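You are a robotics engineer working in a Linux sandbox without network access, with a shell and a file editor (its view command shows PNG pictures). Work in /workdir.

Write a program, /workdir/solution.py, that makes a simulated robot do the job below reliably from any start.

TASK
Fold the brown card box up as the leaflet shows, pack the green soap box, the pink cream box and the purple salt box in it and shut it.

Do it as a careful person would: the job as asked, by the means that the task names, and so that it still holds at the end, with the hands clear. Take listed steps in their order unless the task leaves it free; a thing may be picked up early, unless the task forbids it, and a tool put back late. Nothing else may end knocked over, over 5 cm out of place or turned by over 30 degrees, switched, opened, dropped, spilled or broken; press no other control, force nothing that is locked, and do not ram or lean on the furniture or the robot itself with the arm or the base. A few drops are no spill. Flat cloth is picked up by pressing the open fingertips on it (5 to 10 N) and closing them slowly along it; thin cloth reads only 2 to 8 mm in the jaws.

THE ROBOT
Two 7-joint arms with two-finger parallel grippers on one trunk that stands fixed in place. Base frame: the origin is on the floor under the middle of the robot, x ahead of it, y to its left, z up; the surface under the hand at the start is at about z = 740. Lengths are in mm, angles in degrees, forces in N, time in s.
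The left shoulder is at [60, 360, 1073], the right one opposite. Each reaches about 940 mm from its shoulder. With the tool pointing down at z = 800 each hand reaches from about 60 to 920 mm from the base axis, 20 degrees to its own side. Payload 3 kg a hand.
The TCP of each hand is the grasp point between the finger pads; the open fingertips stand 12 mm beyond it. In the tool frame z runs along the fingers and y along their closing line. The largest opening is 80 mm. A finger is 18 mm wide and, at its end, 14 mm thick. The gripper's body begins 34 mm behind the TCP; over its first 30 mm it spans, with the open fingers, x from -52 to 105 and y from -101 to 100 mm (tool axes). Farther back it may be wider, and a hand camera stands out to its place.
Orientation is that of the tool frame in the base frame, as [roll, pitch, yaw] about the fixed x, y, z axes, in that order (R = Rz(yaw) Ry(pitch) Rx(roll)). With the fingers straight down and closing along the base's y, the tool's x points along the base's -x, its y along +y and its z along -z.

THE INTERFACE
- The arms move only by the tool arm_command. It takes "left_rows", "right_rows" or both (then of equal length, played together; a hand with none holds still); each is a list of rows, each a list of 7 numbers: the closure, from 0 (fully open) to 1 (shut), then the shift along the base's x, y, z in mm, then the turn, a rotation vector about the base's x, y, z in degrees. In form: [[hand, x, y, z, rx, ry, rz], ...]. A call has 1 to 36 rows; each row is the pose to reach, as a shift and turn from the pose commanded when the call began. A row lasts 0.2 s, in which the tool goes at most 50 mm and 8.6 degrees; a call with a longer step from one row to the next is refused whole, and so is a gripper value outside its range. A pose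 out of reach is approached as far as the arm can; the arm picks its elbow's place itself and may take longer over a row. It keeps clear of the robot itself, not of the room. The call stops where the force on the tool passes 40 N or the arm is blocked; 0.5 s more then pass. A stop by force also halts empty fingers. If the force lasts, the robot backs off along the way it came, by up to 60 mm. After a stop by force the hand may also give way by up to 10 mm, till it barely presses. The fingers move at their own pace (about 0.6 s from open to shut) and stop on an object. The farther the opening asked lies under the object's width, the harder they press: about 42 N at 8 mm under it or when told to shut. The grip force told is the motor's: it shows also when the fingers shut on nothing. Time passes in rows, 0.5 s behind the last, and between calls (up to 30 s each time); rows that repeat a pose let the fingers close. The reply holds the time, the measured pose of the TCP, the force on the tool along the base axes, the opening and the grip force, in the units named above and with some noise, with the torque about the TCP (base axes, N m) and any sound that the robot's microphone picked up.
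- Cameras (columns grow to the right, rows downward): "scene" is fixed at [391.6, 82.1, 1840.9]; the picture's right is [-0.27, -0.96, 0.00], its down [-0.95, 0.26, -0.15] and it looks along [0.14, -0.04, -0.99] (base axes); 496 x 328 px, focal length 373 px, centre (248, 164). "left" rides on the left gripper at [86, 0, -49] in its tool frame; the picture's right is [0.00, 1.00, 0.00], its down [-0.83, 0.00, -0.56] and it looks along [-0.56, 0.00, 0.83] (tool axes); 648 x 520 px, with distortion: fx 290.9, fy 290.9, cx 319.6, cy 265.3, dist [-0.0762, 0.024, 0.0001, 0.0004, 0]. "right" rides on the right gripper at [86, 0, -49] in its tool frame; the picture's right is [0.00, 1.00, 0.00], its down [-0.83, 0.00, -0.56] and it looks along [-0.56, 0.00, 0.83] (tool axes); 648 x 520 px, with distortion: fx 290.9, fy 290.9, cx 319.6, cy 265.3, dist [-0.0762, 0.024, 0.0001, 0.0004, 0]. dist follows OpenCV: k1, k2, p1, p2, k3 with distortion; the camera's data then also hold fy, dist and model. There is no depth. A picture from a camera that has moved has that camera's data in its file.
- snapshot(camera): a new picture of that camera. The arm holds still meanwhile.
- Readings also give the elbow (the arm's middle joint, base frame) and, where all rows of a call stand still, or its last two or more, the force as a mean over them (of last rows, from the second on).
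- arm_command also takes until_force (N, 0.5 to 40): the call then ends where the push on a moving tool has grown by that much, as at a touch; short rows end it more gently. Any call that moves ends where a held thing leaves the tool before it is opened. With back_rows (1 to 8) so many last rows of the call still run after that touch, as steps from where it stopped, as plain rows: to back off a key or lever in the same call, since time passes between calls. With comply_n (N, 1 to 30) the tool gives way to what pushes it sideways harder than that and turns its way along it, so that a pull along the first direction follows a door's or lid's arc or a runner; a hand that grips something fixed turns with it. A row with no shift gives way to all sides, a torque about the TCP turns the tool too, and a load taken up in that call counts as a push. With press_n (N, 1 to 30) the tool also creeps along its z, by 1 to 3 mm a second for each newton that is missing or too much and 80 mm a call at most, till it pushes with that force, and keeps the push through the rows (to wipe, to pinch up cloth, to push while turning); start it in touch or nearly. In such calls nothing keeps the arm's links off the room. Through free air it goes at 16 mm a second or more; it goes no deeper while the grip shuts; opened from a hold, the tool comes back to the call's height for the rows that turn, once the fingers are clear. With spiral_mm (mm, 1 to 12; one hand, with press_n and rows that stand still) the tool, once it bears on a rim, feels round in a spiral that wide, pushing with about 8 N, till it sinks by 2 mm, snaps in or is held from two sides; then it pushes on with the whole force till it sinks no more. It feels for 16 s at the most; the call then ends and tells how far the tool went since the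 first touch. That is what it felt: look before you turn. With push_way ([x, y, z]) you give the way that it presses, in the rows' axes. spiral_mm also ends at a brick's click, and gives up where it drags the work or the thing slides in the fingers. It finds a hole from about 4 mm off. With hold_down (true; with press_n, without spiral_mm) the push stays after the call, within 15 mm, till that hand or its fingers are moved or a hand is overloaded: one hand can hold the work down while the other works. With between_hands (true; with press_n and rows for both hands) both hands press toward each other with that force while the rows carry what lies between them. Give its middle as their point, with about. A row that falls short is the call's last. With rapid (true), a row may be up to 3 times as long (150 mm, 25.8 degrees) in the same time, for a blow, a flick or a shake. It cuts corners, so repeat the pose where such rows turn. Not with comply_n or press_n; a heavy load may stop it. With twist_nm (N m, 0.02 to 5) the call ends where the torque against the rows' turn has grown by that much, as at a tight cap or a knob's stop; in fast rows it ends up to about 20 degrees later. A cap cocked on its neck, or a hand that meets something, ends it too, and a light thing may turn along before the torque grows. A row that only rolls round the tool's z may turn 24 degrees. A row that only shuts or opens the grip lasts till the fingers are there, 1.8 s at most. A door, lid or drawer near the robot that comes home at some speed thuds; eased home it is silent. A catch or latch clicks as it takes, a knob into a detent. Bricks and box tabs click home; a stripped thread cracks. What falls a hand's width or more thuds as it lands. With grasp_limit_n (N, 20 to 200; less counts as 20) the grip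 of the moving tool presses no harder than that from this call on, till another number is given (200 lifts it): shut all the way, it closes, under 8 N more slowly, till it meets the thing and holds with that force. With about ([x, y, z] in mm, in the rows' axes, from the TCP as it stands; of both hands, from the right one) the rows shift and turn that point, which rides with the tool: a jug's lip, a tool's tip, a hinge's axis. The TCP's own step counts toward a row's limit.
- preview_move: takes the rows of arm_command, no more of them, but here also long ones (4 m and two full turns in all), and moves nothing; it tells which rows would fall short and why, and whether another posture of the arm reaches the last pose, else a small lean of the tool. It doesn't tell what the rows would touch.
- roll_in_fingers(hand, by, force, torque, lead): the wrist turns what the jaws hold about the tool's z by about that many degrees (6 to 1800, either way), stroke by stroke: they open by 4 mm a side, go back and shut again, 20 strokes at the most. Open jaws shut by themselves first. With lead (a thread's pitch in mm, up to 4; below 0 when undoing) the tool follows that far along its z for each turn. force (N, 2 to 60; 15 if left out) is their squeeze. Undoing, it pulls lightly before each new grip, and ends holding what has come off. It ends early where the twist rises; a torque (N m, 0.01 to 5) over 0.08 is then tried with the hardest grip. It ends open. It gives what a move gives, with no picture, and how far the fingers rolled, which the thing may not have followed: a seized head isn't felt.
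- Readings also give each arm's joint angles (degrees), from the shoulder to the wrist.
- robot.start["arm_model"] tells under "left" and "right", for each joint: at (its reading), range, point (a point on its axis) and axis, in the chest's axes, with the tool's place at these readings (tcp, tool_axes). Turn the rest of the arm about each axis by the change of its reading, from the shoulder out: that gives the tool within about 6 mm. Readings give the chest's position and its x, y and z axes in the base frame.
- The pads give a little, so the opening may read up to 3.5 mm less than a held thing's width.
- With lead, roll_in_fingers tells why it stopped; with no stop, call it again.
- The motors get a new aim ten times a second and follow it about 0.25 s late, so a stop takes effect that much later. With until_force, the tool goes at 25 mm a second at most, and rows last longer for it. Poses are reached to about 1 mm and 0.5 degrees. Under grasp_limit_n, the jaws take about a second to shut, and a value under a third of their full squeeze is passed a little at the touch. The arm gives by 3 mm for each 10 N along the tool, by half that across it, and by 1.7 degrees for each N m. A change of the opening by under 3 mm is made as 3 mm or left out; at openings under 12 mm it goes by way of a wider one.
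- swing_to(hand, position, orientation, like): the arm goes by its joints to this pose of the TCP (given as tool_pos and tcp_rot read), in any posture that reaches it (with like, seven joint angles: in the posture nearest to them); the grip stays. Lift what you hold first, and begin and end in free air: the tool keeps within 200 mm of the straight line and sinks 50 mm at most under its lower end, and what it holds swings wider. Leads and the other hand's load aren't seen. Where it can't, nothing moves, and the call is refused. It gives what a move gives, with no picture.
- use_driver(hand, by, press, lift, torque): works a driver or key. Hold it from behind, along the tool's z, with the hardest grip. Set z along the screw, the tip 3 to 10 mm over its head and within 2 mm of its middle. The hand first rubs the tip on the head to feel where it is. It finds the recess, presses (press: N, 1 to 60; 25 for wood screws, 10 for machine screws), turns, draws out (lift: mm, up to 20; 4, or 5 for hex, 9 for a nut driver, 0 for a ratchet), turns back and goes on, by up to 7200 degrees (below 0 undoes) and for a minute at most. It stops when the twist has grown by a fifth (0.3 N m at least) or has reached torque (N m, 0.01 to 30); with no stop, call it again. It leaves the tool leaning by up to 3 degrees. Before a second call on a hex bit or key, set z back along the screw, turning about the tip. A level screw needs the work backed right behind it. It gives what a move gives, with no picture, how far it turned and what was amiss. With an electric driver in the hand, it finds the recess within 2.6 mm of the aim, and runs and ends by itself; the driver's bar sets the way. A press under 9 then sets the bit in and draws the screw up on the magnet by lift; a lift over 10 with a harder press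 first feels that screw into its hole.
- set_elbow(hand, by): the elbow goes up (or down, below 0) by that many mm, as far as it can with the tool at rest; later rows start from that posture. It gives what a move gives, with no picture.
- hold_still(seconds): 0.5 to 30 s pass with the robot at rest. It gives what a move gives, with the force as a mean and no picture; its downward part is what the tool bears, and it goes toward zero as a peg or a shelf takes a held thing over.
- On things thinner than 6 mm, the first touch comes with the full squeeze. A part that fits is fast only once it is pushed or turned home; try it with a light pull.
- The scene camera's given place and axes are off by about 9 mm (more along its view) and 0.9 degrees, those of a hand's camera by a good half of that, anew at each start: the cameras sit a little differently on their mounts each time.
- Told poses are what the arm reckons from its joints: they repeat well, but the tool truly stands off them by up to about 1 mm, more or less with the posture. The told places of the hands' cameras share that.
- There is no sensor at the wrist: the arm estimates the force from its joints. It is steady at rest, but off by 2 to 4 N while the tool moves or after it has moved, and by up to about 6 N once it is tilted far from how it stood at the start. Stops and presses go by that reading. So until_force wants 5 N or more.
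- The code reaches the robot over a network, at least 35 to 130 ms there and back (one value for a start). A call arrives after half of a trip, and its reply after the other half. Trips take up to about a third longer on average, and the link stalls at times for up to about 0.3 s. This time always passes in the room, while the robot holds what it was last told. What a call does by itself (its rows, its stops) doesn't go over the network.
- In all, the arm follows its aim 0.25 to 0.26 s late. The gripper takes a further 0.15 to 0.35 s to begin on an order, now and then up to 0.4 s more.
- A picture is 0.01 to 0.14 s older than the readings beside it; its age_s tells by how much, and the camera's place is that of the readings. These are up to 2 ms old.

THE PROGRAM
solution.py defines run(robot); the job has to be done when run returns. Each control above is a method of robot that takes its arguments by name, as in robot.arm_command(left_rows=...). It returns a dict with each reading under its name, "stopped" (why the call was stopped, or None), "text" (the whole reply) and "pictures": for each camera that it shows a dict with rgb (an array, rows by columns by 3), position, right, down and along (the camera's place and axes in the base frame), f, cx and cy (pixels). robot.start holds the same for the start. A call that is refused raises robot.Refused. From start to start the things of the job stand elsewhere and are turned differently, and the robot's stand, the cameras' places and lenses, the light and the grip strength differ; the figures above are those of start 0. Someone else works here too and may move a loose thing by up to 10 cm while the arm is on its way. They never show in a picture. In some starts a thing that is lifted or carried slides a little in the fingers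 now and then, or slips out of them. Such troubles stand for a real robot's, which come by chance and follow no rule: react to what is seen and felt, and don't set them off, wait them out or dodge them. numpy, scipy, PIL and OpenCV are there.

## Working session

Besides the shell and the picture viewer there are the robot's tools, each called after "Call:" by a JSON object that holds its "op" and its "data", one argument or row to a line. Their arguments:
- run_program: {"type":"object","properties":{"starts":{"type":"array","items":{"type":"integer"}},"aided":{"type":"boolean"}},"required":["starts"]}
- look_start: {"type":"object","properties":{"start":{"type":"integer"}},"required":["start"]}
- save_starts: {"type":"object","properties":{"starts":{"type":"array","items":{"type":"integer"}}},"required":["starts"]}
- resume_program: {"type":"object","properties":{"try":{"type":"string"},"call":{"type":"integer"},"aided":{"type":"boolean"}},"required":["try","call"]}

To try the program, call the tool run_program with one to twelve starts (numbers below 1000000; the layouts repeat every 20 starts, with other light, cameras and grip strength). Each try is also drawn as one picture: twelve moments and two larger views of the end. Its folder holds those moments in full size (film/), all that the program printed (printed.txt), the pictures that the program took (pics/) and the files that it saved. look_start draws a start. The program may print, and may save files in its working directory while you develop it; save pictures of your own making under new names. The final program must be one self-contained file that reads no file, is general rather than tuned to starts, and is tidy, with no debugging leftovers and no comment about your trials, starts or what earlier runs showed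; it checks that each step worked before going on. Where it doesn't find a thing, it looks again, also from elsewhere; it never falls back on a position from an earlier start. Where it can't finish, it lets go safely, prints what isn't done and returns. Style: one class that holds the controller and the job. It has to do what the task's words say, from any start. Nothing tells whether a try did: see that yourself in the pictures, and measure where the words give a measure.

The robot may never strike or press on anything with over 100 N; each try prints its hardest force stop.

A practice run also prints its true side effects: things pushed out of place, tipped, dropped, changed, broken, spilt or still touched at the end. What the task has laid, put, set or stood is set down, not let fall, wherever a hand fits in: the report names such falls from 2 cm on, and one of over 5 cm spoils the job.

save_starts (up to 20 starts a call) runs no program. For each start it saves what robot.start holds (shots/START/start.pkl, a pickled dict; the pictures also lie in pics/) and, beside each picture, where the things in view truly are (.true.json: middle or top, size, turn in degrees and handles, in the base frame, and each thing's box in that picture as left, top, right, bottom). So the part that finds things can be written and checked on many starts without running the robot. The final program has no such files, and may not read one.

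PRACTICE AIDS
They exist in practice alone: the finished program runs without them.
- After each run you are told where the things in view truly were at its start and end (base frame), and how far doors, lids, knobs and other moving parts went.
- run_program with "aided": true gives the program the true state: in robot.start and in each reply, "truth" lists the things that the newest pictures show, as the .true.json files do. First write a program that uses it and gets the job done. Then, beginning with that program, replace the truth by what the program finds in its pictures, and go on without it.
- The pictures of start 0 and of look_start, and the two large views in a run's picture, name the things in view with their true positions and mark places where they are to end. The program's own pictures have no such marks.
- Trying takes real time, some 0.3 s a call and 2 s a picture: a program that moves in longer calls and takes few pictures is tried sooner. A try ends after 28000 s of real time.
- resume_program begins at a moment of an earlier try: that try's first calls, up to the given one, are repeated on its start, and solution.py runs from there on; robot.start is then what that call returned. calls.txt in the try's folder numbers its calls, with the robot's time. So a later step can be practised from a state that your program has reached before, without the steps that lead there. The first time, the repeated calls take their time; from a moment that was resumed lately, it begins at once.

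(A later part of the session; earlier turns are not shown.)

```bash
cd /workdir; cat src/b_motion.py src/c_vision.py
```

```text
    # ------------------------------------------------------------------ motion
    # A waypoint is the TCP's place, the attitude and the opening; an opening of NaN keeps the last one.

    def measured(self, hand):
        roll, tilt, heading = self.reading[hand + "_tcp_rot"]
        heading += 360 * round((self.aim[hand][3] - heading) / 360)
        return vec(*self.reading[hand + "_tool_pos"], heading, tilt, roll % 360 - 180, self.aim[hand][6])

    def at(self, point, angles, finger=0, gap=np.nan):
        """Waypoint with the fingertips on a box-frame point; finger picks a spot along the closing line."""
        angles = vec(*angles) + (self.box[2], 0, 0)
        return vec(*self.world(vec(*point)) - attitude(angles).apply((0, finger, TIP)), *angles, gap)

    def tip(self, waypoint, finger=0):
        return self.local(waypoint[:3] + attitude(waypoint[3:6]).apply((0, finger, TIP)))

    def shifted(self, hand, shift=(0, 0, 0), gap=np.nan):
        return vec(*self.aim[hand][:3] + spin(self.box[2]).apply(shift), *self.aim[hand][3:6], gap)

    def opening(self, hand):
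        return self.reading[hand + "_finger_gap"]

    def rows_through(self, ways, step, turn):
        """Cut the hands' ways into rows that they play together."""
        rows = {hand: [self.aim[hand]] for hand in ways}
        for index in range(max(map(len, ways.values()))):
            legs = {hand: np.nan_to_num(way[min(index, len(way) - 1)] - rows[hand][-1]) for hand, way in ways.items()}
            length = max(max(np.linalg.norm(leg[:3]) / step, np.linalg.norm(leg[3:6]) / turn) for leg in legs.values())
            count = int(length - 1e-6) + 1
            for hand, leg in legs.items():
                start = rows[hand][-1]
                rows[hand] += [start + leg * vec(*[(k + 1) / count] * 6, 1) for k in range(count)]
        return {hand: np.array(rows[hand][1:]) for hand in ways}

    def command(self, hand, row):
        turn = attitude(row[3:6]) * attitude(self.aim[hand][3:6]).inv()
        return vec(np.clip(1 - row[6] / OPEN, 0, 1), *(row - self.aim[hand])[:3], *turn.as_rotvec(degrees=True)).tolist()

    def move(self, left=(), right=(), step=40, turn=7, **options):
        """Lead the hands through their waypoints. Tells whether a touch that was asked for ended the move."""
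        rows = self.rows_through({hand: way for hand, way in ((LEFT, left), (RIGHT, right)) if len(way)}, step, turn)
        while all(map(len, rows.values())):
            turned = np.max([np.abs(rows[hand][:36, 3:6] - self.aim[hand][3:6]).sum(1) for hand in rows], 0)
            count = int(np.cumprod(turned < 150).sum())
            self.reading = self.robot.arm_command(
                **{hand + "_rows": [self.command(hand, row) for row in rows[hand][:count]] for hand in rows}, **options)
            self.clicks += self.reading["text"].partition("heard:")[2].partition("\n")[0].count("click")
            for hand in rows:
                self.aim[hand], rows[hand] = rows[hand][count - 1], rows[hand][count:]
            if self.reading["stopped"]:
                self.aim = {hand: self.measured(hand) for hand in self.aim}
                if "until_force" in options and "as much as was asked" in self.reading["text"]:
                    return True
                raise RuntimeError(f"a move was cut short ({self.reading['stopped']})")
            if "out of reach" in self.reading["text"] and self.resync(rows):
                raise RuntimeError("a pose was out of reach")
        return False

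    def resync(self, hands):
        """Take the measured pose as the aim of each hand that stands well off its aim; tells whether one did."""
        astray = [hand for hand in hands if np.linalg.norm((self.measured(hand) - self.aim[hand])[:6]) > 5]
        self.aim.update({hand: self.measured(hand) for hand in astray})
        return bool(astray)

    def go(self, hand, *way, **options):
        return self.move(**{hand: way}, **options)

    def wait(self, seconds):
        self.reading = self.robot.hold_still(seconds=seconds)

    def grip(self, hand, gap, rows=4, **options):
        self.go(hand, *[self.shifted(hand, gap=gap)] * rows, **options)

    def risen(self, hand, height):
        return self.shifted(hand, (0, 0, max(0, height - self.tip(self.aim[hand])[2])))

    def parked(self, hand):
        """The way up and aside to where a hand is clear of the other's work."""
        side = 1 if hand == LEFT else -1
        aside = max(380, side * self.box[1] + 330)
        return [self.risen(hand, 130), vec(400, side * aside, self.table + 230, 180 - 50 * side, 0, 0, np.nan)]

    # ------------------------------------------------------------------ pictures

    def view_of(self, camera, picture):
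        """Class every pixel by its colour against the table's, which cancels the camera's cast."""
        light = np.log(cv2.GaussianBlur(picture["rgb"].astype(np.float32), (0, 0), 0.8) + 4)
        red, green, blue = np.moveaxis(light, 2, 0)
        warm, tint = red - blue, green - (red + blue) / 2
        if camera not in self.cast:
            bluest = (warm < np.percentile(warm, 8) + 0.1) & (green > 3.7)
            self.cast[camera] = np.median(warm[bluest]), np.median(tint[bluest])
        warm, tint = warm - self.cast[camera][0], tint - self.cast[camera][1]
        classes = np.select(
            [(warm < 0.15) & (np.abs(tint) < 0.08), (warm > 0.56) & (np.abs(tint - 0.04) < 0.1),
             (tint > 0.085) & (warm > 0.15) & (warm < 0.55), (tint < -0.09) & (warm > 0.42),
             (tint < -0.09) & (warm < 0.33)], [TABLE, BROWN, GREEN, PINK, PURPLE], OTHER).astype(np.uint8)
        return SimpleNamespace(
            camera=camera, warm=warm, classes=classes, position=vec(*picture["position"]),
            axes=np.array([picture[axis] for axis in ("right", "down", "along")], float),
            focal=vec(picture["f"], picture.get("fy", picture["f"])), centre=vec(picture["cx"], picture["cy"]),
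            distortion=picture.get("dist", (0, 0, 0, 0, 0)))

    def look(self, camera):
        return self.view_of(camera, self.robot.snapshot(camera=camera)["pictures"][camera])

    def eye(self, view):
        """The camera's position and axes, corrected for how it sits on its mount."""
        mount = self.mounts[view.camera]
        turn = Rotation.from_rotvec(mount[3:], degrees=True).as_matrix()
        return view.position + mount[:3] @ view.axes, turn @ view.axes

    def project(self, view, points):
        """Pixels of base-frame points; what is out of the lens's range goes far outside the picture."""
        position, axes = self.eye(view)
        local = (points - position) @ axes.T
        depth = np.maximum(local[..., 2], np.hypot(local[..., 0], local[..., 1]) / 2.5 + 1e-6)
        x, y = local[..., 0] / depth, local[..., 1] / depth
        k1, k2, p1, p2, k3 = view.distortion
        r2 = x * x + y * y
        radial = 1 + r2 * (k1 + r2 * (k2 + r2 * k3))
        bent = (x * radial + 2 * p1 * x * y + p2 * (r2 + 2 * x * x), y * radial + 2 * p2 * x * y + p1 * (r2 + 2 * y * y))
        return np.stack(bent, -1) * view.focal + view.centre

    @staticmethod
    def sample(image, pixels, smooth=False):
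        pixels = pixels.astype(np.float32)
        return cv2.remap(image, pixels[..., 0], pixels[..., 1], cv2.INTER_LINEAR if smooth else cv2.INTER_NEAREST)

    def from_above(self, view):
        """The view's classes on the top-down map."""
        cells = MAP_CORNER + CELL * np.moveaxis(np.indices(MAP_SHAPE), 0, -1)
        return self.sample(view.classes, self.project(view, np.dstack([cells, np.full(MAP_SHAPE, self.table)])))

    @staticmethod
    def match(evidence, shapes_at, yaws, around=None):
        """Best (x, y, yaw) and score of a pattern on a map; shapes_at(yaw) lists weighted polygons."""
        half, best = 110, (-np.inf, None)
        padded = cv2.copyMakeBorder(evidence.astype(np.float32), half, half, half, half, cv2.BORDER_CONSTANT)
        cells = MAP_CORNER + CELL * np.moveaxis(np.indices(MAP_SHAPE), 0, -1)
        barred = False if around is None else np.linalg.norm(cells - around[:2], axis=2) > 160
        for yaw in yaws:
            pattern = np.zeros((2 * half + 1,) * 2, np.float32)
            for polygon, weight in shapes_at(yaw):
                corners = np.round(polygon[:, 1::-1] / CELL + half).astype(np.int32)
                cv2.fillPoly(pattern, [corners], max(weight, 0) or weight)
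            score = np.where(barred, -np.inf, cv2.matchTemplate(padded, pattern, cv2.TM_CCORR) / np.abs(pattern).sum())
            cell = np.unravel_index(score.argmax(), MAP_SHAPE)
            if score[cell] > best[0]:
                best = score[cell], vec(*cells[cell], yaw)
        return best[1], best[0]

    # ------------------------------------------------------------------ the box in pictures

    def world(self, points):
        return spin(self.box[2]).apply(points) + (*self.box[:2], self.table)

    def local(self, points):
        return spin(-self.box[2]).apply(points - vec(*self.box[:2], self.table))

    def placements(self):
        """For each panel, the turn and shift that take it from the flat blank to its place in the box frame."""
        placed = {None: (np.eye(3), np.zeros(3))}
        for name, (parent, point, axis, _) in PANELS.items():
            turn = Rotation.from_rotvec(vec(*axis, 0) * self.folds[name], degrees=True).as_matrix()
            point, (outer_turn, outer_shift) = vec(*point, CARD / 2), placed[parent]
            placed[name] = outer_turn @ turn, outer_turn @ (point - turn @ point) + outer_shift
        return placed

    def rim(self):
        """Points along all panel edges in the box frame, with each one's edge direction and panel normal."""
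        placed, parts = self.placements(), []
        for name, (points, directions) in self.rim_points.items():
            turn, shift = placed[name]
            parts.append((points @ turn.T + shift, directions @ turn.T, np.tile(turn[:, 2], (len(points), 1))))
        return [np.concatenate(part) for part in zip(*parts)]

    @staticmethod
    def along_outline(outline):
        corners = np.c_[outline, np.full(len(outline), CARD / 2)]
        points, directions = [], []
        for start, end in zip(corners, np.roll(corners, -1, 0)):
            length = np.linalg.norm(end - start)
            for way in np.linspace(3, length - 3, int(length / 6)) if length > 12 else ():
                points.append(start + (end - start) * way / length)
                directions.append((end - start) / length)
        return np.array(points), np.array(directions)

    def silhouette(self, view):
        """Mask of the pixels that the box covers, as it is believed to stand."""
        mask, placed = np.zeros(view.classes.shape, np.uint8), self.placements()
        for name, (_, _, _, outline) in PANELS.items():
            turn, shift = placed[name]
            corners = np.array(outline)
            dense = np.linspace(corners, np.roll(corners, -1, 0), 8, endpoint=False).transpose(1, 0, 2).reshape(-1, 2)
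            for face in (0, CARD):
                pixels = self.project(view, self.world(np.c_[dense, np.full(len(dense), face)] @ turn.T + shift))
                cv2.fillPoly(mask, [np.round(pixels * 8).astype(np.int32)], 1, shift=3)
        return mask

    def edges(self, view, span):
        """Pair rim points on the silhouette with the card-to-table edge found within span pixels."""
        points, directions, normals = self.rim()
        pixels = self.project(view, self.world(points))
        tangent = self.project(view, self.world(points + directions)) - pixels
        length = np.linalg.norm(tangent, axis=1, keepdims=True)
        across = tangent[:, ::-1] * (1, -1) / np.maximum(length, 1e-6)
        lift = self.project(view, self.world(points + normals * CARD / 2)) - pixels
        index = np.tile(np.arange(len(points)), 2)
        outward = np.concatenate([across, -across])
        face = np.sign((lift[index] * outward).sum(1, keepdims=True))
        start = pixels[index] + face * lift[index]
        covered = self.sample(self.silhouette(view), start[:, None] + outward[:, None] * vec(2, 4, 7)[:, None])
        steps = np.arange(-span - 4, span + 4.1, 0.5)
        lines = start[:, None] + outward[:, None] * steps[:, None]
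        warm, classes = self.sample(view.warm, lines, smooth=True), self.sample(view.classes, lines)
        inner, outer = warm[:, 1:-15], warm[:, 15:-1]
        level = (inner + outer) / 2
        crossing = ((classes[:, 1:-15] == BROWN) & (classes[:, 15:-1] == TABLE)
                    & (warm[:, 8:-8] >= level) & (warm[:, 9:-7] < level))
        nearest = np.where(crossing, np.abs(steps[8:-8]), np.inf).argmin(1)
        row = np.arange(len(index))
        before, after = warm[row, nearest + 8], warm[row, nearest + 9]
        offset = steps[nearest + 8] + 0.5 * (before - level[row, nearest]) / np.maximum(before - after, 1e-6)
        keep = crossing.any(1) & ~covered.any(1) & (length[index, 0] > 0.15)
        return index[keep], face[keep] * CARD / 2, (start + outward * offset[:, None])[keep], outward[keep]

    def fit(self, views, creases=(), calibrate=False, spans=(14, 7, 3)):
        """Lay the box's outline on its edges in the views; gives the number of edge points that agree.

        The box's pose and the named creases are free; with calibrate also the cameras' mounts.
        """
        cameras = sorted({view.camera for view in views}) if calibrate else []
        guess = vec(*self.box, *[self.folds[name] for name in creases],
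                    *[value for camera in cameras for value in self.mounts[camera]])
        prior = np.r_[guess[:3 + len(creases)], np.zeros(6 * len(cameras))]
        spread = vec(20, 20, 8, *[10] * len(creases), *[4, 4, 4, 0.5, 0.5, 0.5] * len(cameras))

        def adopt(values):
            self.box = values[:3].copy()
            self.folds.update(zip(creases, values[3:]))
            self.mounts.update(zip(cameras, values[3 + len(creases):].reshape(-1, 6).copy()))

        def misses(values):
            adopt(values)
            points, _, normals = self.rim()
            return np.concatenate([
                ((self.project(view, self.world(points[index] + face * normals[index])) - found) * outward).sum(1)
                for view, (index, face, found, outward) in zip(views, pairs)])

        def residuals(values):
            miss = misses(values) / (span / 4)
            return np.r_[np.sign(miss) * np.sqrt(np.log1p(miss ** 2)), (values - prior) / spread]

        for span in spans:
            pairs = [self.edges(view, span) for view in views]
            if sum(len(pair[0]) for pair in pairs) < 15:
                return 0
            guess = least_squares(residuals, guess, x_scale=np.minimum(spread, 1), max_nfev=15).x
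            agreeing = int((np.abs(misses(guess)) < 1.2).sum())
        return agreeing

    def search(self, views, yaws, around=None):
        """Find the box roughly, without a good guess, by matching its shadow on the table from the first view."""
        maps = np.array([self.from_above(view) for view in views])
        evidence = np.sign((maps == BROWN).sum(0) - (maps == TABLE).sum(0))
        placed, eye = self.placements(), self.eye(views[0])[0] - (*self.box[:2], self.table)
        panels = [np.c_[outline, np.full(len(outline), CARD)] @ placed[name][0].T + placed[name][1]
                  for name, (_, _, _, outline) in PANELS.items()]

        def shapes_at(yaw):
            turned = [spin(yaw).apply(panel) for panel in panels]
            shadows = [eye + (p - eye) * eye[2] / np.maximum(eye[2] - p[:, 2:], 0.3 * eye[2]) for p in turned]
            margins = [(p + 25 * vec(cos(a), sin(a), 0), -1) for p in shadows for a in range(0, 360, 45)]
            return margins + [(p, 1) for p in shadows]

        self.box, score = self.match(evidence, shapes_at, yaws, around)
        return score

    def over_table(self, view):
        """Mask of the pixels that look at the table top; the floor beyond it is as brown as card."""
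        rows, columns = np.indices(view.classes.shape)[:, ::4, ::4]
        ground = self.on_level(view, np.dstack([columns, rows]), self.table)
        mask = (self.inside_table(ground) > 0).astype(np.uint8)
        return cv2.resize(mask, view.classes.shape[::-1], interpolation=cv2.INTER_NEAREST)

    def on_level(self, view, pixels, height):
        """Where the rays through the pixels meet a level plane."""
        position, axes = self.eye(view)
        bent = flat = (pixels - view.centre) / view.focal
        for _ in range(3):
            r2 = (flat ** 2).sum(-1, keepdims=True)
            flat = bent / (1 + r2 * (view.distortion[0] + r2 * view.distortion[1]))
        rays = flat @ axes[:2] + axes[2]
        return position + rays * (height - position[2]) / np.minimum(rays[..., 2:], -0.01)

    def gauge(self, views, creases):
        """Find creases that stand far from their expected angles by trying the silhouette on the views."""
        evidence = [(view.classes == BROWN) * self.over_table(view).astype(int) - (view.classes == TABLE)
                    for view in views]
        for name in creases:
            expected, scores = self.folds[name], {}
            for angle in (expected, *range(-30, 121, 10)):
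                self.folds[name] = angle
                scores[angle] = sum(seen[self.silhouette(view) > 0].sum() for view, seen in zip(views, evidence))
                scores[angle] -= 100 * (angle != expected) + 4 * abs(angle - expected)
            self.folds[name] = max(scores, key=scores.get)

    def agrees(self, views):
        """Whether the views show card, and no bare table, where the box is believed to be."""
        seen = np.concatenate([view.classes[cv2.erode(self.silhouette(view), np.ones((7, 7))) > 0] for view in views])
        return (seen == TABLE).sum() < 0.015 * (seen == BROWN).sum()

    def locate(self, *cameras, creases=()):
        """Update the box's pose and the named creases from new pictures; gives how far the box has moved."""
        views = [self.look(camera) for camera in cameras]
        box, folds = self.box.copy(), dict(self.folds)
        for effort in range(3):
            self.box, self.folds = box.copy(), dict(folds)
            if effort:
                wider = [self.look("scene")] * (effort - 1) + views
                self.search(wider, box[2] + np.arange(-48, 49, 3), around=box)
                self.fit(wider, spans=(16, 8))
            self.fit(views)
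            self.gauge(views, creases)
            if self.fit(views, creases, spans=(10, 5, 3)) >= 25 and self.agrees(views):
                return np.linalg.norm((self.box - box) * (1, 1, 2))
        self.box, self.folds = box, folds
        raise RuntimeError("the box is not seen where it was")
```

```bash
cd /workdir; cat src/d_room.py; sed -n 1,270p src/e_job.py
```

```text
    # ------------------------------------------------------------------ the room and the cartons

    def map_room(self, views):
        """Find the table's outline and the leaflet's foot from where bare table is seen."""
        cells = MAP_CORNER + CELL * np.moveaxis(np.indices(MAP_SHAPE), 0, -1)
        maps = np.array([self.from_above(view) for view in views])
        bare = cv2.morphologyEx((maps == TABLE).any(0).astype(np.uint8), cv2.MORPH_OPEN, np.ones((3, 3)))
        clear = bare | (maps > BROWN).any(0)
        for _, _, _, outline in PANELS.values():
            corners = (self.world(np.c_[outline, np.zeros(len(outline))])[:, :2] - MAP_CORNER) / CELL
            cv2.fillPoly(clear, [np.round(corners[:, ::-1]).astype(np.int32)], 1)
        clear = cv2.morphologyEx(clear, cv2.MORPH_CLOSE, np.ones((3, 3)))
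        _, labels, stats, _ = cv2.connectedComponentsWithStats(clear)
        self.table_edges = ConvexHull(cells[(labels == 1 + stats[1:, cv2.CC_STAT_AREA].argmax()) & (bare > 0)]).equations

        def shapes_at(yaw):
            half = LEAFLET_WIDTH / 2
            return [(spin(yaw).apply([(-m, -half - m, 0), (-m, half + m, 0), (60, half + m, 0), (60, -half - m, 0)]), weight)
                    for m, weight in ((40, -1), (0, 1))]

        leaflet, score = self.match(1.0 - 2 * clear, shapes_at, range(-40, 41, 2))
        self.leaflet = leaflet if score > 0.6 else None

    def inside_table(self, points):
        return -(points[..., :2] @ self.table_edges[:, :2].T + self.table_edges[:, 2]).max(-1)

    def find_carton(self, view, kind):
        """Fit the carton's block, lying on one of its long faces, to its outline in the view; None if not seen."""
        colour = cv2.morphologyEx((view.classes == kind).astype(np.uint8), cv2.MORPH_OPEN, np.ones((3, 3)))
        count, labels, stats, centres = cv2.connectedComponentsWithStats(
            cv2.morphologyEx(colour * self.over_table(view), cv2.MORPH_CLOSE, np.ones((13, 13))))
        if count < 2 or stats[1:, cv2.CC_STAT_AREA].max() < 120:
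            return None
        blob = 1 + stats[1:, cv2.CC_STAT_AREA].argmax()
        body = cv2.dilate((labels == blob).astype(np.uint8), np.ones((13, 13))) & np.isin(view.classes, (OTHER, kind))
        pixels = np.argwhere(cv2.morphologyEx(body, cv2.MORPH_OPEN, np.ones((4, 4))) | (labels == blob))[:, ::-1]
        directions = vec(cos(np.arange(0, 360, 7.5)), sin(np.arange(0, 360, 7.5)))
        extent = (pixels @ directions).max(0)
        middle = self.on_level(view, centres[blob], self.table + 14)
        floor = self.table + CARD * (np.abs(self.local(middle)[:2]).max() < 85)
        corners = np.indices((2, 2, 2)).reshape(3, -1).T - vec(0.5, 0.5, 0)

        def misses(values, size):
            outline = self.project(view, spin(values[2]).apply(corners * size) + (*values[:2], floor))
            return np.r_[(outline @ directions).max(0) + values[3] - extent, 3 * values[3]]

        length, width, height = CARTONS[kind][1]
        cost, values, size = min(
            ((fit.cost * doubt, tuple(fit.x), size)
             for size, doubt in (((length, width, height), 1), ((length, height, width), 2)) for yaw in (0, 60, 120)
             for fit in [least_squares(misses, (*middle[:2], yaw, 0), loss="soft_l1", max_nfev=25, args=(size,))]))
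        return SimpleNamespace(place=vec(*values[:2], floor), yaw=values[2], size=vec(*size), misfit=cost / len(extent))

    def note_cartons(self, views):
        """Keep the best sighting of each carton; gives the kinds that were seen."""
        seen = {}
        for kind in CARTONS:
            sightings = [carton for view in views if (carton := self.find_carton(view, kind))]
            if sightings:
                seen[kind] = min(sightings, key=lambda carton: carton.misfit)
        self.cartons.update(seen)
        return list(seen)

    # ------------------------------------------------------------------ where to work

    def clearance(self, points, cartons):
        """Distance from base-frame points to the leaflet and to the cartons."""
        def in_frame(origin, yaw):
            return np.moveaxis((points - origin) @ spin(yaw).as_matrix(), -1, 0)

        gaps = [np.full(points.shape[:-1], np.inf)]
        if self.leaflet is not None:
            depth, along, height = in_frame((*self.leaflet[:2], self.table), self.leaflet[2])
            gaps.append(np.maximum(np.abs(along) - LEAFLET_WIDTH / 2, height * sin(LEAFLET_LEAN) - depth * cos(LEAFLET_LEAN)))
        for carton in cartons:
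            x, y, z = in_frame(carton.place, carton.yaw)
            gaps.append(np.max([np.abs(x) - carton.size[0] / 2, np.abs(y) - carton.size[1] / 2, z - carton.size[2]], 0))
        return np.min(gaps, 0)

    def slack(self, boxes, station):
        """For each pose of the box, the least room that it leaves for the station's work and on the way there."""
        def placed(points, poses=boxes):
            turns = Rotation.from_euler("z", poses[:, 2:], degrees=True).as_matrix()
            return points @ turns.transpose(0, 2, 1) + np.c_[poses[:, :2], np.full(len(poses), self.table)][:, None]

        loose = [carton for carton in self.cartons.values() if carton.place[2] == self.table]
        outline = self.rim()[0][::4] * (1, 1, 0)
        room = [self.inside_table(placed(station.supported)).min(1), self.clearance(placed(outline), loose).min(1)]
        for share in (0.33, 0.67):
            room.append(self.clearance(placed(outline, self.box + share * (boxes - self.box)), loose).min(1) + 15)
        for hand, point, angles in station.hands:
            room.append(self.clearance(placed(point + attitude(angles).apply(HAND)), loose).min(1))
            tip, flange = np.moveaxis(placed(point + attitude(angles).apply([(0, 0, 0), (0, 0, -219)])), 1, 0)
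            axis, outward = (tip - flange) / 219, (flange - SHOULDERS[hand]) * (1, 1, 0)
            outward -= axis * (outward * axis).sum(1, keepdims=True)
            wrist = flange - 88 * outward / np.linalg.norm(outward, axis=1, keepdims=True)
            span = np.linalg.norm(wrist - SHOULDERS[hand], axis=1)
            room += [span - 230, 705 - span]
        return np.min(room, 0)

    def plan(self, station):
        """The pose to take the box to for a stage; None if it is well enough where it is."""
        low, high = station.yaws
        grid = np.meshgrid(np.arange(380, 700, 12), np.arange(-260, 310, 20), np.arange(low, high + 1, 5))
        boxes = np.vstack([self.box, np.reshape(grid, (3, -1)).T])
        away = (boxes - station.best) * (1, 1, 6)
        cost = 0.05 * np.linalg.norm(away, axis=1) - np.minimum(self.slack(boxes, station), 28)
        if low - 3 <= self.box[2] <= high + 3 and cost[0] < cost.min() + 8:
            return None
        return boxes[1 + cost[1:].argmin()]

    # ------------------------------------------------------------------ holding and moving the box

    def holds(self, hand, part):
        return self.hold is not None and (self.hold.hand, self.hold.part) == (hand, part)

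    def attach(self, hand, part):
        pose = self.measured(hand)
        self.hold = SimpleNamespace(hand=hand, part=part, point=self.tip(pose), heading=pose[3] - self.box[2])

    def track(self):
        """Follow the box by the hand that holds it."""
        pose = self.measured(self.hold.hand)
        self.box[2] = pose[3] - self.hold.heading
        self.box[:2] += spin(self.box[2]).apply(self.tip(pose) - self.hold.point)[:2]

    def lift_off(self, hand):
        """Open the hand if it holds the box, and lift it clear."""
        if self.hold and self.hold.hand == hand:
            self.hold = None
            self.grip(hand, max(self.aim[hand][6], 32), rows=3)
        self.go(hand, self.shifted(hand, (0, 0, 25)), step=12)
        self.go(hand, self.risen(hand, 130))
        self.resync([hand])

    def let_go(self):
        if self.hold:
            self.lift_off(self.hold.hand)

    def hover(self, spots, creases=()):
        """Bring hands to their spots above the box and look, until the box stays where it was aimed at."""
        for _ in range(4):
            self.move(**{hand: [self.risen(hand, 130), self.at(*spot)] for hand, spot in spots.items()})
            self.resync(spots)
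            if self.locate(*spots, creases=creases) < 25:
                return
        raise RuntimeError("the box keeps moving")

    def inspect(self, hand, spot, *creases):
        """Look at the held box from a spot above it and measure the named creases."""
        self.track()
        self.go(hand, self.at(*spot))
        moved = self.locate(hand, creases=creases)
        self.attach(self.hold.hand, self.hold.part)
        return moved

    def expect(self, crease, least):
        if self.folds[crease] < least:
            raise RuntimeError(f"the crease stands at only {self.folds[crease]:.0f} degrees")

    def bear_down(self, hand, point, angles, depth):
        """Put the fingertips on the card at a point and press."""
        self.go(hand, self.at((*point, 9), angles), step=25)
        if not self.go(hand, self.at((*point, -3), angles), step=3, until_force=7):
            raise RuntimeError("no card was felt under the fingers")
        self.go(hand, self.shifted(hand, (0, 0, -depth)), step=4)

    def hold_base(self):
        if self.holds(LEFT, "base"):
            return
        self.let_go()
        self.hover({LEFT: ((0, 85, 130), HOLD_BASE, 0, OPEN), RIGHT: FRONT_VIEW}, self.wall_creases())
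        self.bear_down(LEFT, (0, 85), HOLD_BASE, 8)
        self.attach(LEFT, "base")
        if self.inspect(RIGHT, FRONT_VIEW) > 12:
            raise RuntimeError("the blank has been moved")

    def wall_creases(self):
        return [name for name in (("side", NEAR), ("side", FAR), "front") if self.folds[name]]

    def pinch(self, hand, part):
        """Take hold of the rolled front wall or of a raised side; the other hand keeps aside."""
        if self.holds(hand, part):
            return
        self.let_go()
        other = LEFT if hand == RIGHT else RIGHT
        self.go(other, *self.parked(other))
        (x, y, z), angles = ((0, -88, 18), UPRIGHT) if part == "front" else ((88 * part[1], -30, 24), (270, 0, 0))
        self.hover({hand: ((x, y, 140), angles, 0, 40)}, ["back"] if self.folds["back"] else ())
        self.go(hand, self.at((x, y, 72), angles), self.at((x, y, z), angles), step=25)
        self.grip(hand, 0, rows=5)
        self.attach(hand, part)
        if part == "front":
            self.hold.point[1] = -88.2
            self.track()
            self.check_pinch()

    def check_pinch(self):
        if not 7 < self.opening(self.hold.hand) < 13:
            raise RuntimeError("the front wall is not between the fingers")

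    def held_at(self, lift, tipped=0):
        """The holding hand's waypoint for the box lifted, and tipped about the foot of its back wall."""
        foot = vec(0, 92, 0)
        point = foot + Rotation.from_euler("x", -tipped, degrees=True).apply(self.hold.point - foot)
        return self.at(point + (0, 0, lift), (self.hold.heading, 0, tipped))

    def slide_to(self, box):
        """Slide the pinched box over the table."""
        self.go(self.hold.hand, self.held_at(0))
        self.box = box.copy()
        try:
            self.go(self.hold.hand, self.held_at(0), step=20, turn=4)
        finally:
            self.track()

    def bring_to(self, station, hand, part):
        """Take the box to where a stage's work can be done, if it is not there."""
        if self.plan(station) is not None:
            self.pinch(hand, part)
            if (box := self.plan(station)) is not None:
                self.slide_to(box)

    # ------------------------------------------------------------------ folding

    def peel(self, hand, crease, outward, width, angles, dip, arc):
        """Lift a flat panel by the friction of a finger's side on its edge, while the other hand presses."""
        facing = np.sign(attitude(angles).apply((0, -1, 0))[:2] @ outward)

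        def spot(out, z):
            return self.at((*crease + out * outward, z), (*angles[:2], 1.5 * facing), 14 * facing, gap=0)

        self.track()
        self.go(hand, spot(width + 5, 85), spot(width + 3, 20))
        sole = 9 * sin(angles[1])
        for beside in (3, 7):
            self.go(hand, spot(width + beside, sole + 6), step=20)
            touched = self.go(hand, spot(width + beside, sole - 3), step=1.5, until_force=5)
            if self.tip(self.aim[hand], 14 * facing)[2] < sole + 2.2:
                break
        ways = {hand: [self.shifted(hand, (0, 0, 0.4))]}
        if touched:  # the stop has ended the other hand's push as well
            holder = self.hold.hand
            depth = (24 - self.reading[holder + "_ft_force"][2]) / 2.6
            ways[holder] = [self.shifted(holder, (outward[0] - 0.25 * depth * (holder == LEFT), outward[1], -depth))]
        self.move(**ways, step=4)
        level = self.tip(self.aim[hand], 14 * facing)[2]
        self.track()
        way = [spot(width, level), spot(width - 7, level - dip)]
        way += [spot((width - 7) * cos(a), level + width * sin(a) - 0.1 * a) for a in arc]
        self.go(hand, *way, step=10)
        self.track()
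        return facing

    def fold_up(self, hand, crease, outward, width, angles, tilt, dip, last, seconds):
        """Peel a panel up, get behind it and bend it to the last angle, from which it springs back."""
        crease, outward = vec(*crease), vec(*outward)
        facing = self.peel(hand, crease, outward, width, angles, dip, (0.1, 3, 8, 15, 25, 35, 45, 55))

        def spot(out, z, leaning=tilt):
            return self.at((*crease + out * outward, z), (angles[0], leaning, 0), 14 * facing)

        def behind(a):
            if a <= 90:
                return spot((width - 4.5) * cos(a) + 1.5 * sin(a), width * sin(a) - 11)
            return spot((width - 10) * cos(a) + 1.5 * sin(a), 1.5 + (width - 10) * sin(a) - 1.5 * cos(a))

        low, arc = 4 + 6 * sin(tilt), [24, 32, 40, 50, 62, 75, *range(90, min(last, 135) + 1, 15), last]
        self.go(hand, spot(width + 5, 36, angles[1]), spot(width + 5, low), spot(width - 5, low + 1),
                *map(behind, arc), step=20)
        self.wait(seconds)
        self.go(hand, *[behind(a) for a in arc[::-1] if a >= 75], spot(width / 2, 50), spot(width / 2, 85))

    def raise_side(self, side):
        self.hold_base()
        self.fold_up(RIGHT, (86.5 * side, -72), (side, 0), 58.5, (270, 0, 0), 10, 1 if side == FAR else -0.5, 160, 5)
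        self.folds.update({("side", side): 87, ("front ear", side): -20, ("back ear", side): -20})
        self.inspect(RIGHT, FRONT_VIEW, ("side", side), ("front ear", side))
        if self.folds["side", side] < 30:
            self.folds["front ear", side] = self.folds["back ear", side] = 0
        self.expect(("side", side), 81)

    def place_blank(self, side):
        self.bring_to(WALL_STATION, RIGHT, ("side", side))
        self.hold_base()
        if self.slack(self.box[None], WALL_STATION)[0] < -15:
            raise RuntimeError("the blank is not where there is room to fold it")

    def fold_front_ear(self, side):
        """Swing the ear in with one finger, then straddle the side so that it stays upright while the ear is creased."""
        self.hold_base()
        self.track()
        swing = [(126, -128, 95), (126, -128, 26)]
        swing += [(88 - 46 * sin(a), -97 - 46 * cos(a), 26) for a in (-30, -10, 10, 30, 50, 65, 80)]
        way = [self.at((side * x, y, z), (270, 12, -20 * side), 29 * side, gap=30) for x, y, z in swing]
        self.go(RIGHT, *way[:2], step=25)
        self.go(RIGHT, *way[2:])

        def astride(*points):
            return [self.at((side * x, y, z), (270, 20, 0), -15 * side) for x, y, z in points]

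        self.go(RIGHT, *astride((98, -99, 28), (98, -89, 29), (89, -84, 30), (88, -50, 31)), step=20)
        self.wait(1.5)
        self.go(RIGHT, *astride((88.5, -88, 30), (93, -104, 34), (98, -115, 90)), step=25)
        self.folds["front ear", side] = 82
        self.inspect(RIGHT, FRONT_VIEW, ("front ear", side), ("side", side))
        self.expect(("front ear", side), 50)

    def lift_front(self):
        """Crease the front wall a little, so that a finger gets under it."""
        self.hold_base()
        self.go(RIGHT, self.at((0, -222, 120), UPRIGHT, 14, gap=0))
        self.peel(RIGHT, vec(0, -91.5), vec(0, -1), 122, UPRIGHT, 0, (2, 5, 10, 17, 25, 33, 42, 52, 62))
        self.go(RIGHT, self.at((0, -185, 115), UPRIGHT, 14), step=25)
        self.folds["front"] = 16
        self.inspect(RIGHT, ((0, -215, 140), UPRIGHT), "front")
        self.expect("front", 8)

    def roll_front(self):
        """Stand the front wall up, roll the inner wall over the ears and squeeze it down."""
        def spot(y, z, roll, finger, gap=np.nan):
            return self.at((0, y, z), (180, 0, -roll), finger, gap)

        def rolling(front, curl, out):
            top = vec(-91.5 - 58 * cos(front), 1.5 + 58 * sin(front))
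            top += 6.8 * vec(-cos(front + 0.6 * curl), sin(front + 0.6 * curl))
            slope = front + curl
            off = 1.5 + 7 * abs(sin(slope - 145))
            return spot(*top + out * vec(-cos(slope), sin(slope)) - off * vec(sin(slope), cos(slope)), 35, 28)

        def tucking(curl, out, roll):
            pad = vec(-91.5, 59.5) + 6.8 * vec(sin(0.55 * curl), cos(0.55 * curl))
            pad += out * vec(sin(curl), cos(curl)) + 1.5 * vec(-cos(curl), sin(curl))
            gap = (pad[0] + 93.5) / cos(roll)
            return spot(*pad - gap / 2 * vec(cos(roll), sin(roll)), roll, 0, gap)

        self.hold_base()
        self.track()
        self.go(RIGHT, spot(-222, 140, 0, 14, 0), spot(-222, 70, 0, 14), spot(-220, 7, 0, 14), step=30)
        self.go(RIGHT, spot(-209, 8, 0, 14), spot(-205, 24, 0, 14), spot(-198, 40, 3, 14), spot(-187, 55, 8, 14), step=20)
        self.go(RIGHT, spot(-161, 77, 15, 34, 40), spot(-137, 85, 25, 34), step=10)
        self.go(RIGHT, spot(-115, 78, 30, 34), spot(-97, 69, 30, 34), spot(-92, 69, 30, 34), step=15)
        self.folds["front"] = 55
        self.wait(2)
        self.track()
        self.go(RIGHT, spot(-115, 72, 30, 34), spot(-138, 98, 35, 34, 42), step=15)
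        self.go(RIGHT, rolling(66, 12, 41), rolling(73, 22, 41), rolling(78, 35, 40), rolling(78, 50, 39),
                rolling(79, 62, 38), spot(-60, 80, 35, 28), step=12)
        self.go(RIGHT, spot(-59, 66, 35, 28), step=6)
        self.track()
        self.hold = None
        self.go(LEFT, self.at((0, 85, 14), HOLD_BASE), self.at((0, 230, 130), HOLD_BASE))
        self.resync([LEFT])
        self.go(RIGHT, tucking(105, 27, 30), tucking(115, 28, 22), tucking(125, 29, 15), tucking(135, 29, 8),
                tucking(145, 30, 0), tucking(155, 30, 0), tucking(165, 30, 0), *[spot(-88, 29, 0, 0, 6)] * 4, step=8)
        if not 8 < self.opening(RIGHT) < 26:
            raise RuntimeError("the inner wall did not go down")
        self.folds.update({"front": 90, "top": 90, "inner": 85, ("front ear", NEAR): 90, ("front ear", FAR): 90,
                           ("side", NEAR): 90, ("side", FAR): 90})
        self.go(RIGHT, *[spot(-83, 37, 0, 0, 20)] * 3, *[spot(-79, 37, 0, 0, 30)] * 3, step=8)

    def lock_tabs(self):
        """Squeeze the inner wall against the front wall and push its two tabs into their slots."""
        def astride(z, gap, rows=1, y=-86):
            return [self.at((0, y, z), UPRIGHT, gap=gap)] * rows

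        if self.tip(self.aim[RIGHT])[2] > 60:
            self.hover({RIGHT: ((0, -79, 140), UPRIGHT, 0, 44)})
            self.go(RIGHT, *astride(72, 44, y=-79))
        self.go(RIGHT, *astride(16, np.nan, y=-79), step=8)
        self.go(RIGHT, *astride(16, 0, 6))
        for _ in range(7):
            if self.opening(RIGHT) > 11.5:
                self.go(RIGHT, *astride(16, self.opening(RIGHT) + 1, 3))
                self.go(RIGHT, *astride(16, 0, 4))
        for gap in (7, 6, 8, 5):
            if self.clicks < 2:
                self.go(RIGHT, *astride(17, 15, 2), *astride(17, gap, 5), *astride(8, gap, 2), step=4.5)
        self.go(RIGHT, *astride(8, 15, 3), *astride(3, 15, 2), step=3)
        self.go(RIGHT, *astride(17, 15), *astride(17, 0, 4))
```

```bash
cd /workdir; sed -n 270,540p src/e_job.py
```

```text
        self.go(RIGHT, *astride(17, 15), *astride(17, 0, 4))
        self.attach(RIGHT, "front")
        self.hold.point[1] = -88.2
        self.track()
        self.check_pinch()
        if self.clicks < 2:
            raise RuntimeError("the tabs did not click home")
        self.folds["inner"] = 90

    def fold_back_ear(self, side):
        def around(a, z=36):
            off = 16 * abs(cos(a)) + 10 * abs(sin(a))
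            point = (side * (86.5 - 40 * sin(a) + off * cos(a)), 89 + 40 * cos(a) + off * sin(a), z)
            return self.at(point, (90, 6, 0), gap=0)

        self.pinch(RIGHT, "front")
        self.bring_to(EAR_STATIONS[side], RIGHT, "front")
        self.go(RIGHT, self.held_at(-9), step=5)
        self.inspect(LEFT, BACK_VIEW, ("back ear", side))
        self.go(LEFT, around(-45, 100), *map(around, (-45, -20, 5, 30, 55, 80, 105, 130, 145, 158)), step=30)
        self.wait(2.5)
        self.go(LEFT, around(130), around(105), around(80), around(70, 100), step=30)
        self.folds["back ear", side] = 92
        self.inspect(LEFT, BACK_VIEW, ("back ear", side))
        self.expect(("back ear", side), 50)

    def fold_back_wall(self):
        """Tip the tray onto its back wall, which lies on the table, and stand it down again."""
        self.pinch(LEFT, "front")
        self.bring_to(TIPPING_STATION, LEFT, "front")
        self.folds["back"] = 30
        try:
            self.go(LEFT, *[self.held_at(1, angle) for angle in range(0, 91, 5)], step=25, turn=5.1)
            self.wait(4)
        finally:
            tipped = self.aim[LEFT][5]
            self.go(LEFT, *[self.held_at(1, angle) for angle in (*np.arange(tipped, 0, -5), 0)], step=25, turn=5.1)
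        self.let_go()
        self.hover({LEFT: SIDE_VIEW}, ["back"])
        self.expect("back", 12)

    # ------------------------------------------------------------------ packing

    def over_carton(self, kind, z, gap=np.nan):
        """Waypoint across the carton with the fingertips z above its underside."""
        carton, heading = self.cartons[kind], np.clip(CARTONS[kind][3] + self.box[2], 200, 280)
        return vec(*carton.place + (0, 0, z + TIP), carton.yaw + 180 * round((heading - carton.yaw) / 180), 0, 0, gap)

    def seek(self, kind):
        """Stand the right hand above the carton, where it has just been seen."""
        lookouts = [vec(x, y, self.table + 290, 180, -15, 0, OPEN) for x, y in ((380, -170), (560, -330), (520, -40))]
        for _ in range(7):
            known = self.cartons.pop(kind, None)
            if known:
                self.cartons[kind] = known
                self.go(RIGHT, self.risen(RIGHT, 110), self.over_carton(kind, 110, known.size[1] + 20))
                self.resync([RIGHT])
                del self.cartons[kind]
            elif lookouts:
                self.go(RIGHT, self.risen(RIGHT, 130), lookouts.pop(0))
            seen = self.find_carton(self.look(RIGHT), kind)
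            if seen:
                self.cartons[kind] = seen
                if known and seen.misfit < 1 and np.linalg.norm(seen.place - known.place) < 25:
                    return seen
        raise RuntimeError("it cannot be found")

    def is_packed(self, kind):
        carton, slot = self.cartons[kind], CARTONS[kind][2]
        corners = spin(carton.yaw).apply((np.indices((2, 2, 1)).reshape(3, -1).T - 0.5) * carton.size) + carton.place
        near_slot = np.linalg.norm(self.local(carton.place)[:2] - slot) < 8
        return near_slot and np.abs(self.local(corners)[:, :2] - (0, 2)).max() < 75

    def pack(self, kind):
        for _ in range(4):
            carton = self.seek(kind)
            if self.is_packed(kind):
                return
            depth = carton.size[2] - 9
            self.go(RIGHT, self.over_carton(kind, depth + 25, carton.size[1] + 20), step=30)
            if self.go(RIGHT, self.over_carton(kind, depth), step=5, until_force=12):
                continue
            self.grip(RIGHT, 0, rows=6, grasp_limit_n=20)
            if abs(self.opening(RIGHT) - carton.size[1]) < 5:
                self.put_in(kind, depth)
            else:
                self.grip(RIGHT, carton.size[1] + 12, grasp_limit_n=200)
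        if not (self.seek(kind) and self.is_packed(kind)):
            raise RuntimeError("it does not lie in its place in the box")

    def put_in(self, kind, depth):
        """Carry the gripped carton to its place and set it down; if that fails, set it back where it was."""
        carton, (_, _, slot, heading) = self.cartons[kind], CARTONS[kind]

        def over_slot(z):
            return self.at((*slot, CARD + depth + z), (heading, 0, 0))

        try:
            self.go(RIGHT, self.over_carton(kind, depth + 15), self.over_carton(kind, depth + 70), step=25)
            self.go(RIGHT, over_slot(70), step=30)
            self.locate(LEFT)
            self.go(RIGHT, over_slot(70), over_slot(14), step=20)
            self.go(RIGHT, over_slot(-0.5), step=4, until_force=10)
            if self.tip(self.aim[RIGHT])[2] > CARD + depth + 6:
                raise RuntimeError("something is in its way")
            carton.place, carton.yaw = self.world(vec(*slot, CARD)), heading + self.box[2]
        except RuntimeError as trouble:
            print(f"{CARTONS[kind][0]}: {trouble}")
            self.go(RIGHT, self.risen(RIGHT, depth + 75))
            if abs(self.opening(RIGHT) - carton.size[1]) < 5:
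                self.go(RIGHT, self.over_carton(kind, depth + 75), self.over_carton(kind, depth + 25), step=30)
                self.go(RIGHT, self.over_carton(kind, depth), step=5, until_force=10)
        self.grip(RIGHT, carton.size[1] + 5, grasp_limit_n=200)
        self.go(RIGHT, self.shifted(RIGHT, (0, 0, 25)), self.risen(RIGHT, 110), step=25)
        self.locate(LEFT)

    # ------------------------------------------------------------------ shutting

    def place_tray(self):
        self.pinch(RIGHT, "front")
        self.bring_to(LID_STATION, RIGHT, "front")
        self.hold_lid()
        if self.slack(self.box[None], LID_STATION)[0] < -15:
            raise RuntimeError("the box is not where there is room to shut it")

    def hold_lid(self):
        """Press the lid flat on the table, so that its wings and flap can be creased."""
        if self.holds(RIGHT, "lid"):
            return
        self.let_go()
        self.hover({RIGHT: ((0, -20, 170), HOLD_LID, 0, 76)}, ["back"])
        self.go(RIGHT, *[self.at((0, y, z), HOLD_LID) for y, z in ((150, 130), (154, 50), (160, 22))], step=25)
        self.folds["back"] = 0.1
        self.bear_down(RIGHT, (0, 163), HOLD_LID, 6)
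        self.attach(RIGHT, "lid")
        if self.inspect(LEFT, LID_VIEW) > 20:
            raise RuntimeError("the box has been moved")

    def fold_wing(self, side):
        self.hold_lid()
        self.fold_up(LEFT, (81.7 * side, 288), (side, 0), 51.3, (90, 21, 0), 21, 1, 165, 4)
        self.folds["wing", side] = 96
        self.inspect(LEFT, LID_VIEW, ("wing", side))
        self.expect(("wing", side), 88)

    def fold_flap(self):
        self.hold_lid()
        self.go(LEFT, self.at((0, 385, 110), (135, 0, 0), gap=0))
        self.fold_up(LEFT, (0, 323), (0, 1), 48, UPRIGHT, 0, 1, 105, 2)
        self.folds["flap"] = 56
        self.inspect(LEFT, LID_VIEW, "flap")
        self.expect("flap", 42)

    def on_flap(self, back, lid, flap, roll):
        """The right hand's waypoint with a finger on the flap's outside, for the given crease angles."""
        slope = back + lid + flap
        hinge = vec(91.5, 1.5) + 58.2 * vec(cos(back), sin(back)) + 173.3 * vec(cos(back + lid), sin(back + lid))
        hinge += 1.5 * vec(sin(slope), -cos(slope))
        out, drop, finger = (48, 8, 40) if slope < 90 else (40, 0, 40) if slope < 180 - roll else (26, 0, 54)
        return self.at((0, *hinge + out * vec(cos(slope), sin(slope)) - (0, drop)), (180, 0, roll), finger, OPEN)

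    def cupping(self, roll, y=93.5, z=45):
        """The left hand's waypoint with one finger behind the back wall and the other over the lid."""
        return self.at((0, y, z), (180, 0, roll), 40, OPEN)

    def shut_lid(self):
        """Swing the lid over by its flap, tuck the flap in behind the front wall and press the lid home."""
        self.let_go()
        self.move(self.parked(LEFT), [self.risen(RIGHT, 130)])
        self.hover({RIGHT: ((0, 250, 170), (200, 0, 0), 0, OPEN)}, ["back"])
        self.go(RIGHT, self.at((0, 364, 100), UPRIGHT, 40), self.at((0, 364, 33), UPRIGHT, 40))
        for stage in ([(0, 0, 56, 0), (0, 0, 66, 0), (3, 10, 66, 0)], [(12, 18, 64, 0), (25, 28, 62, 0)],
                      [(38, 38, 61, 0), (50, 47, 60, 0)], [(62, 55, 60, -10), (74, 62, 60, -20), (84, 67, 62, -25)]):
            self.go(RIGHT, *[self.on_flap(*angles) for angles in stage], step=12)
        self.folds.update(back=86, lid=61, flap=86)
        self.go(LEFT, self.at((0, 240, 170), (150, 0, 0), gap=OPEN))
        self.locate(LEFT, creases=["back", "lid"])
        self.expect("back", 70)
        self.go(LEFT, self.cupping(20, 230, 130), self.cupping(44, 130, 60), self.cupping(44, 110, 45), step=30)
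        self.go(LEFT, self.cupping(42), step=6)
        for stage, roll in (([(88, 68, 80)], 38), ([(90, 68, 92), (90, 68, 104)], 34), ([(90, 73, 103), (90, 78, 100)], 22)):
            self.move([self.cupping(roll)], [self.on_flap(*angles, -25) for angles in stage], step=6, turn=4)
        self.go(RIGHT, self.shifted(RIGHT, (0, -25, 8)), step=6)
        self.go(RIGHT, self.shifted(RIGHT, (0, -60, 30)))
        self.go(LEFT, self.cupping(17), self.cupping(12), self.cupping(12, z=42), step=3, turn=2)
        self.wait(5)
        self.go(LEFT, self.cupping(12, 100, 50), self.cupping(12, 130, 130), step=8)
        self.folds.update(back=89, lid=92, flap=88)
        self.hover({LEFT: ((0, 200, 170), (90, 0, 0)), RIGHT: ((0, -200, 170), (270, 0, 0))}, ["back", "lid"])
        self.expect("lid", 174 - self.folds["back"])

    # ------------------------------------------------------------------ the job

    def survey(self):
        """Find the blank, learn how the hand cameras sit on their mounts, and map the table."""
        def views_from(left, right):
            self.move([vec(*left[:2], self.table + left[2], *left[3:], 0, OPEN)],
                      [vec(*right[:2], self.table + right[2], *right[3:], 0, OPEN)])
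            return [self.look(LEFT), self.look(RIGHT)]

        self.mounts = {camera: np.zeros(6) for camera in self.mounts}
        views = views_from((380, 300, 290, 180, -15), (380, -170, 290, 180, -15))
        if self.search(views, range(-90, 91, 4)) < 0.6:
            views = views_from((520, 360, 330, 180, -15), (520, -60, 330, 180, -15))
            self.search(views + [self.look("scene")], range(-180, 180, 4))
        x, y = min(self.box[0], 520), self.box[1]
        views += views_from((x, y + 220, 260, 90, -10), (x, y - 200, 260, 270, -10))
        views += views_from((x - 20, y + 200, 200, 180, -5), (x - 20, y - 170, 200, 180, -5))
        if self.fit(views, calibrate=True, spans=(16, 8, 4, 3)) < 300 or not all(self.agrees([view]) for view in views):
            raise RuntimeError("the blank is not seen alike from all sides")
        self.map_room(views)
        self.note_cartons(views)

    def steps(self):
        yield "find the blank", self.survey
        first = NEAR if self.box[2] > -15 else FAR
        yield "raise the first side", partial(self.raise_side, first)
        yield "bring the blank within reach", partial(self.place_blank, first)
        yield "raise the second side", partial(self.raise_side, -first)
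        yield "fold the far front ear", partial(self.fold_front_ear, FAR)
        yield "fold the near front ear", partial(self.fold_front_ear, NEAR)
        yield "lift the front wall", self.lift_front
        yield "roll the inner wall in", self.roll_front
        yield "lock the tabs", self.lock_tabs
        yield "fold the near back ear", partial(self.fold_back_ear, NEAR)
        yield "fold the far back ear", partial(self.fold_back_ear, FAR)
        yield "fold the back wall", self.fold_back_wall
        for kind, (name, *_) in CARTONS.items():
            yield f"pack the {name}", partial(self.pack, kind)
        yield "lay the lid out", self.place_tray
        yield "fold the near wing", partial(self.fold_wing, NEAR)
        yield "fold the far wing", partial(self.fold_wing, FAR)
        yield "fold the flap", self.fold_flap
        yield "shut the lid", self.shut_lid

    def attempt(self, name, step):
        for _ in range(3):
            try:
                step()
                return True
            except (RuntimeError, self.robot.Refused) as trouble:
                print(f"Trouble trying to {name}: {trouble}.")
                self.withdraw()
        return False

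    def withdraw(self):
        """Lift both hands clear, the working one first."""
        for hand in sorted(self.aim, key=lambda hand: bool(self.hold) and self.hold.hand == hand):
            with suppress(RuntimeError, self.robot.Refused):
                self.lift_off(hand)

    def run(self):
        steps = self.steps()
        for name, step in steps:
            if not self.attempt(name, step):
                print("Not done:", ", ".join([name, *[later for later, _ in steps]]) + ".")
                break
        else:
            print("The box is folded, packed and shut.")
        with suppress(RuntimeError, self.robot.Refused):
            self.move(self.parked(LEFT), self.parked(RIGHT))


def run(robot):
    BoxPacker(robot).run()
```

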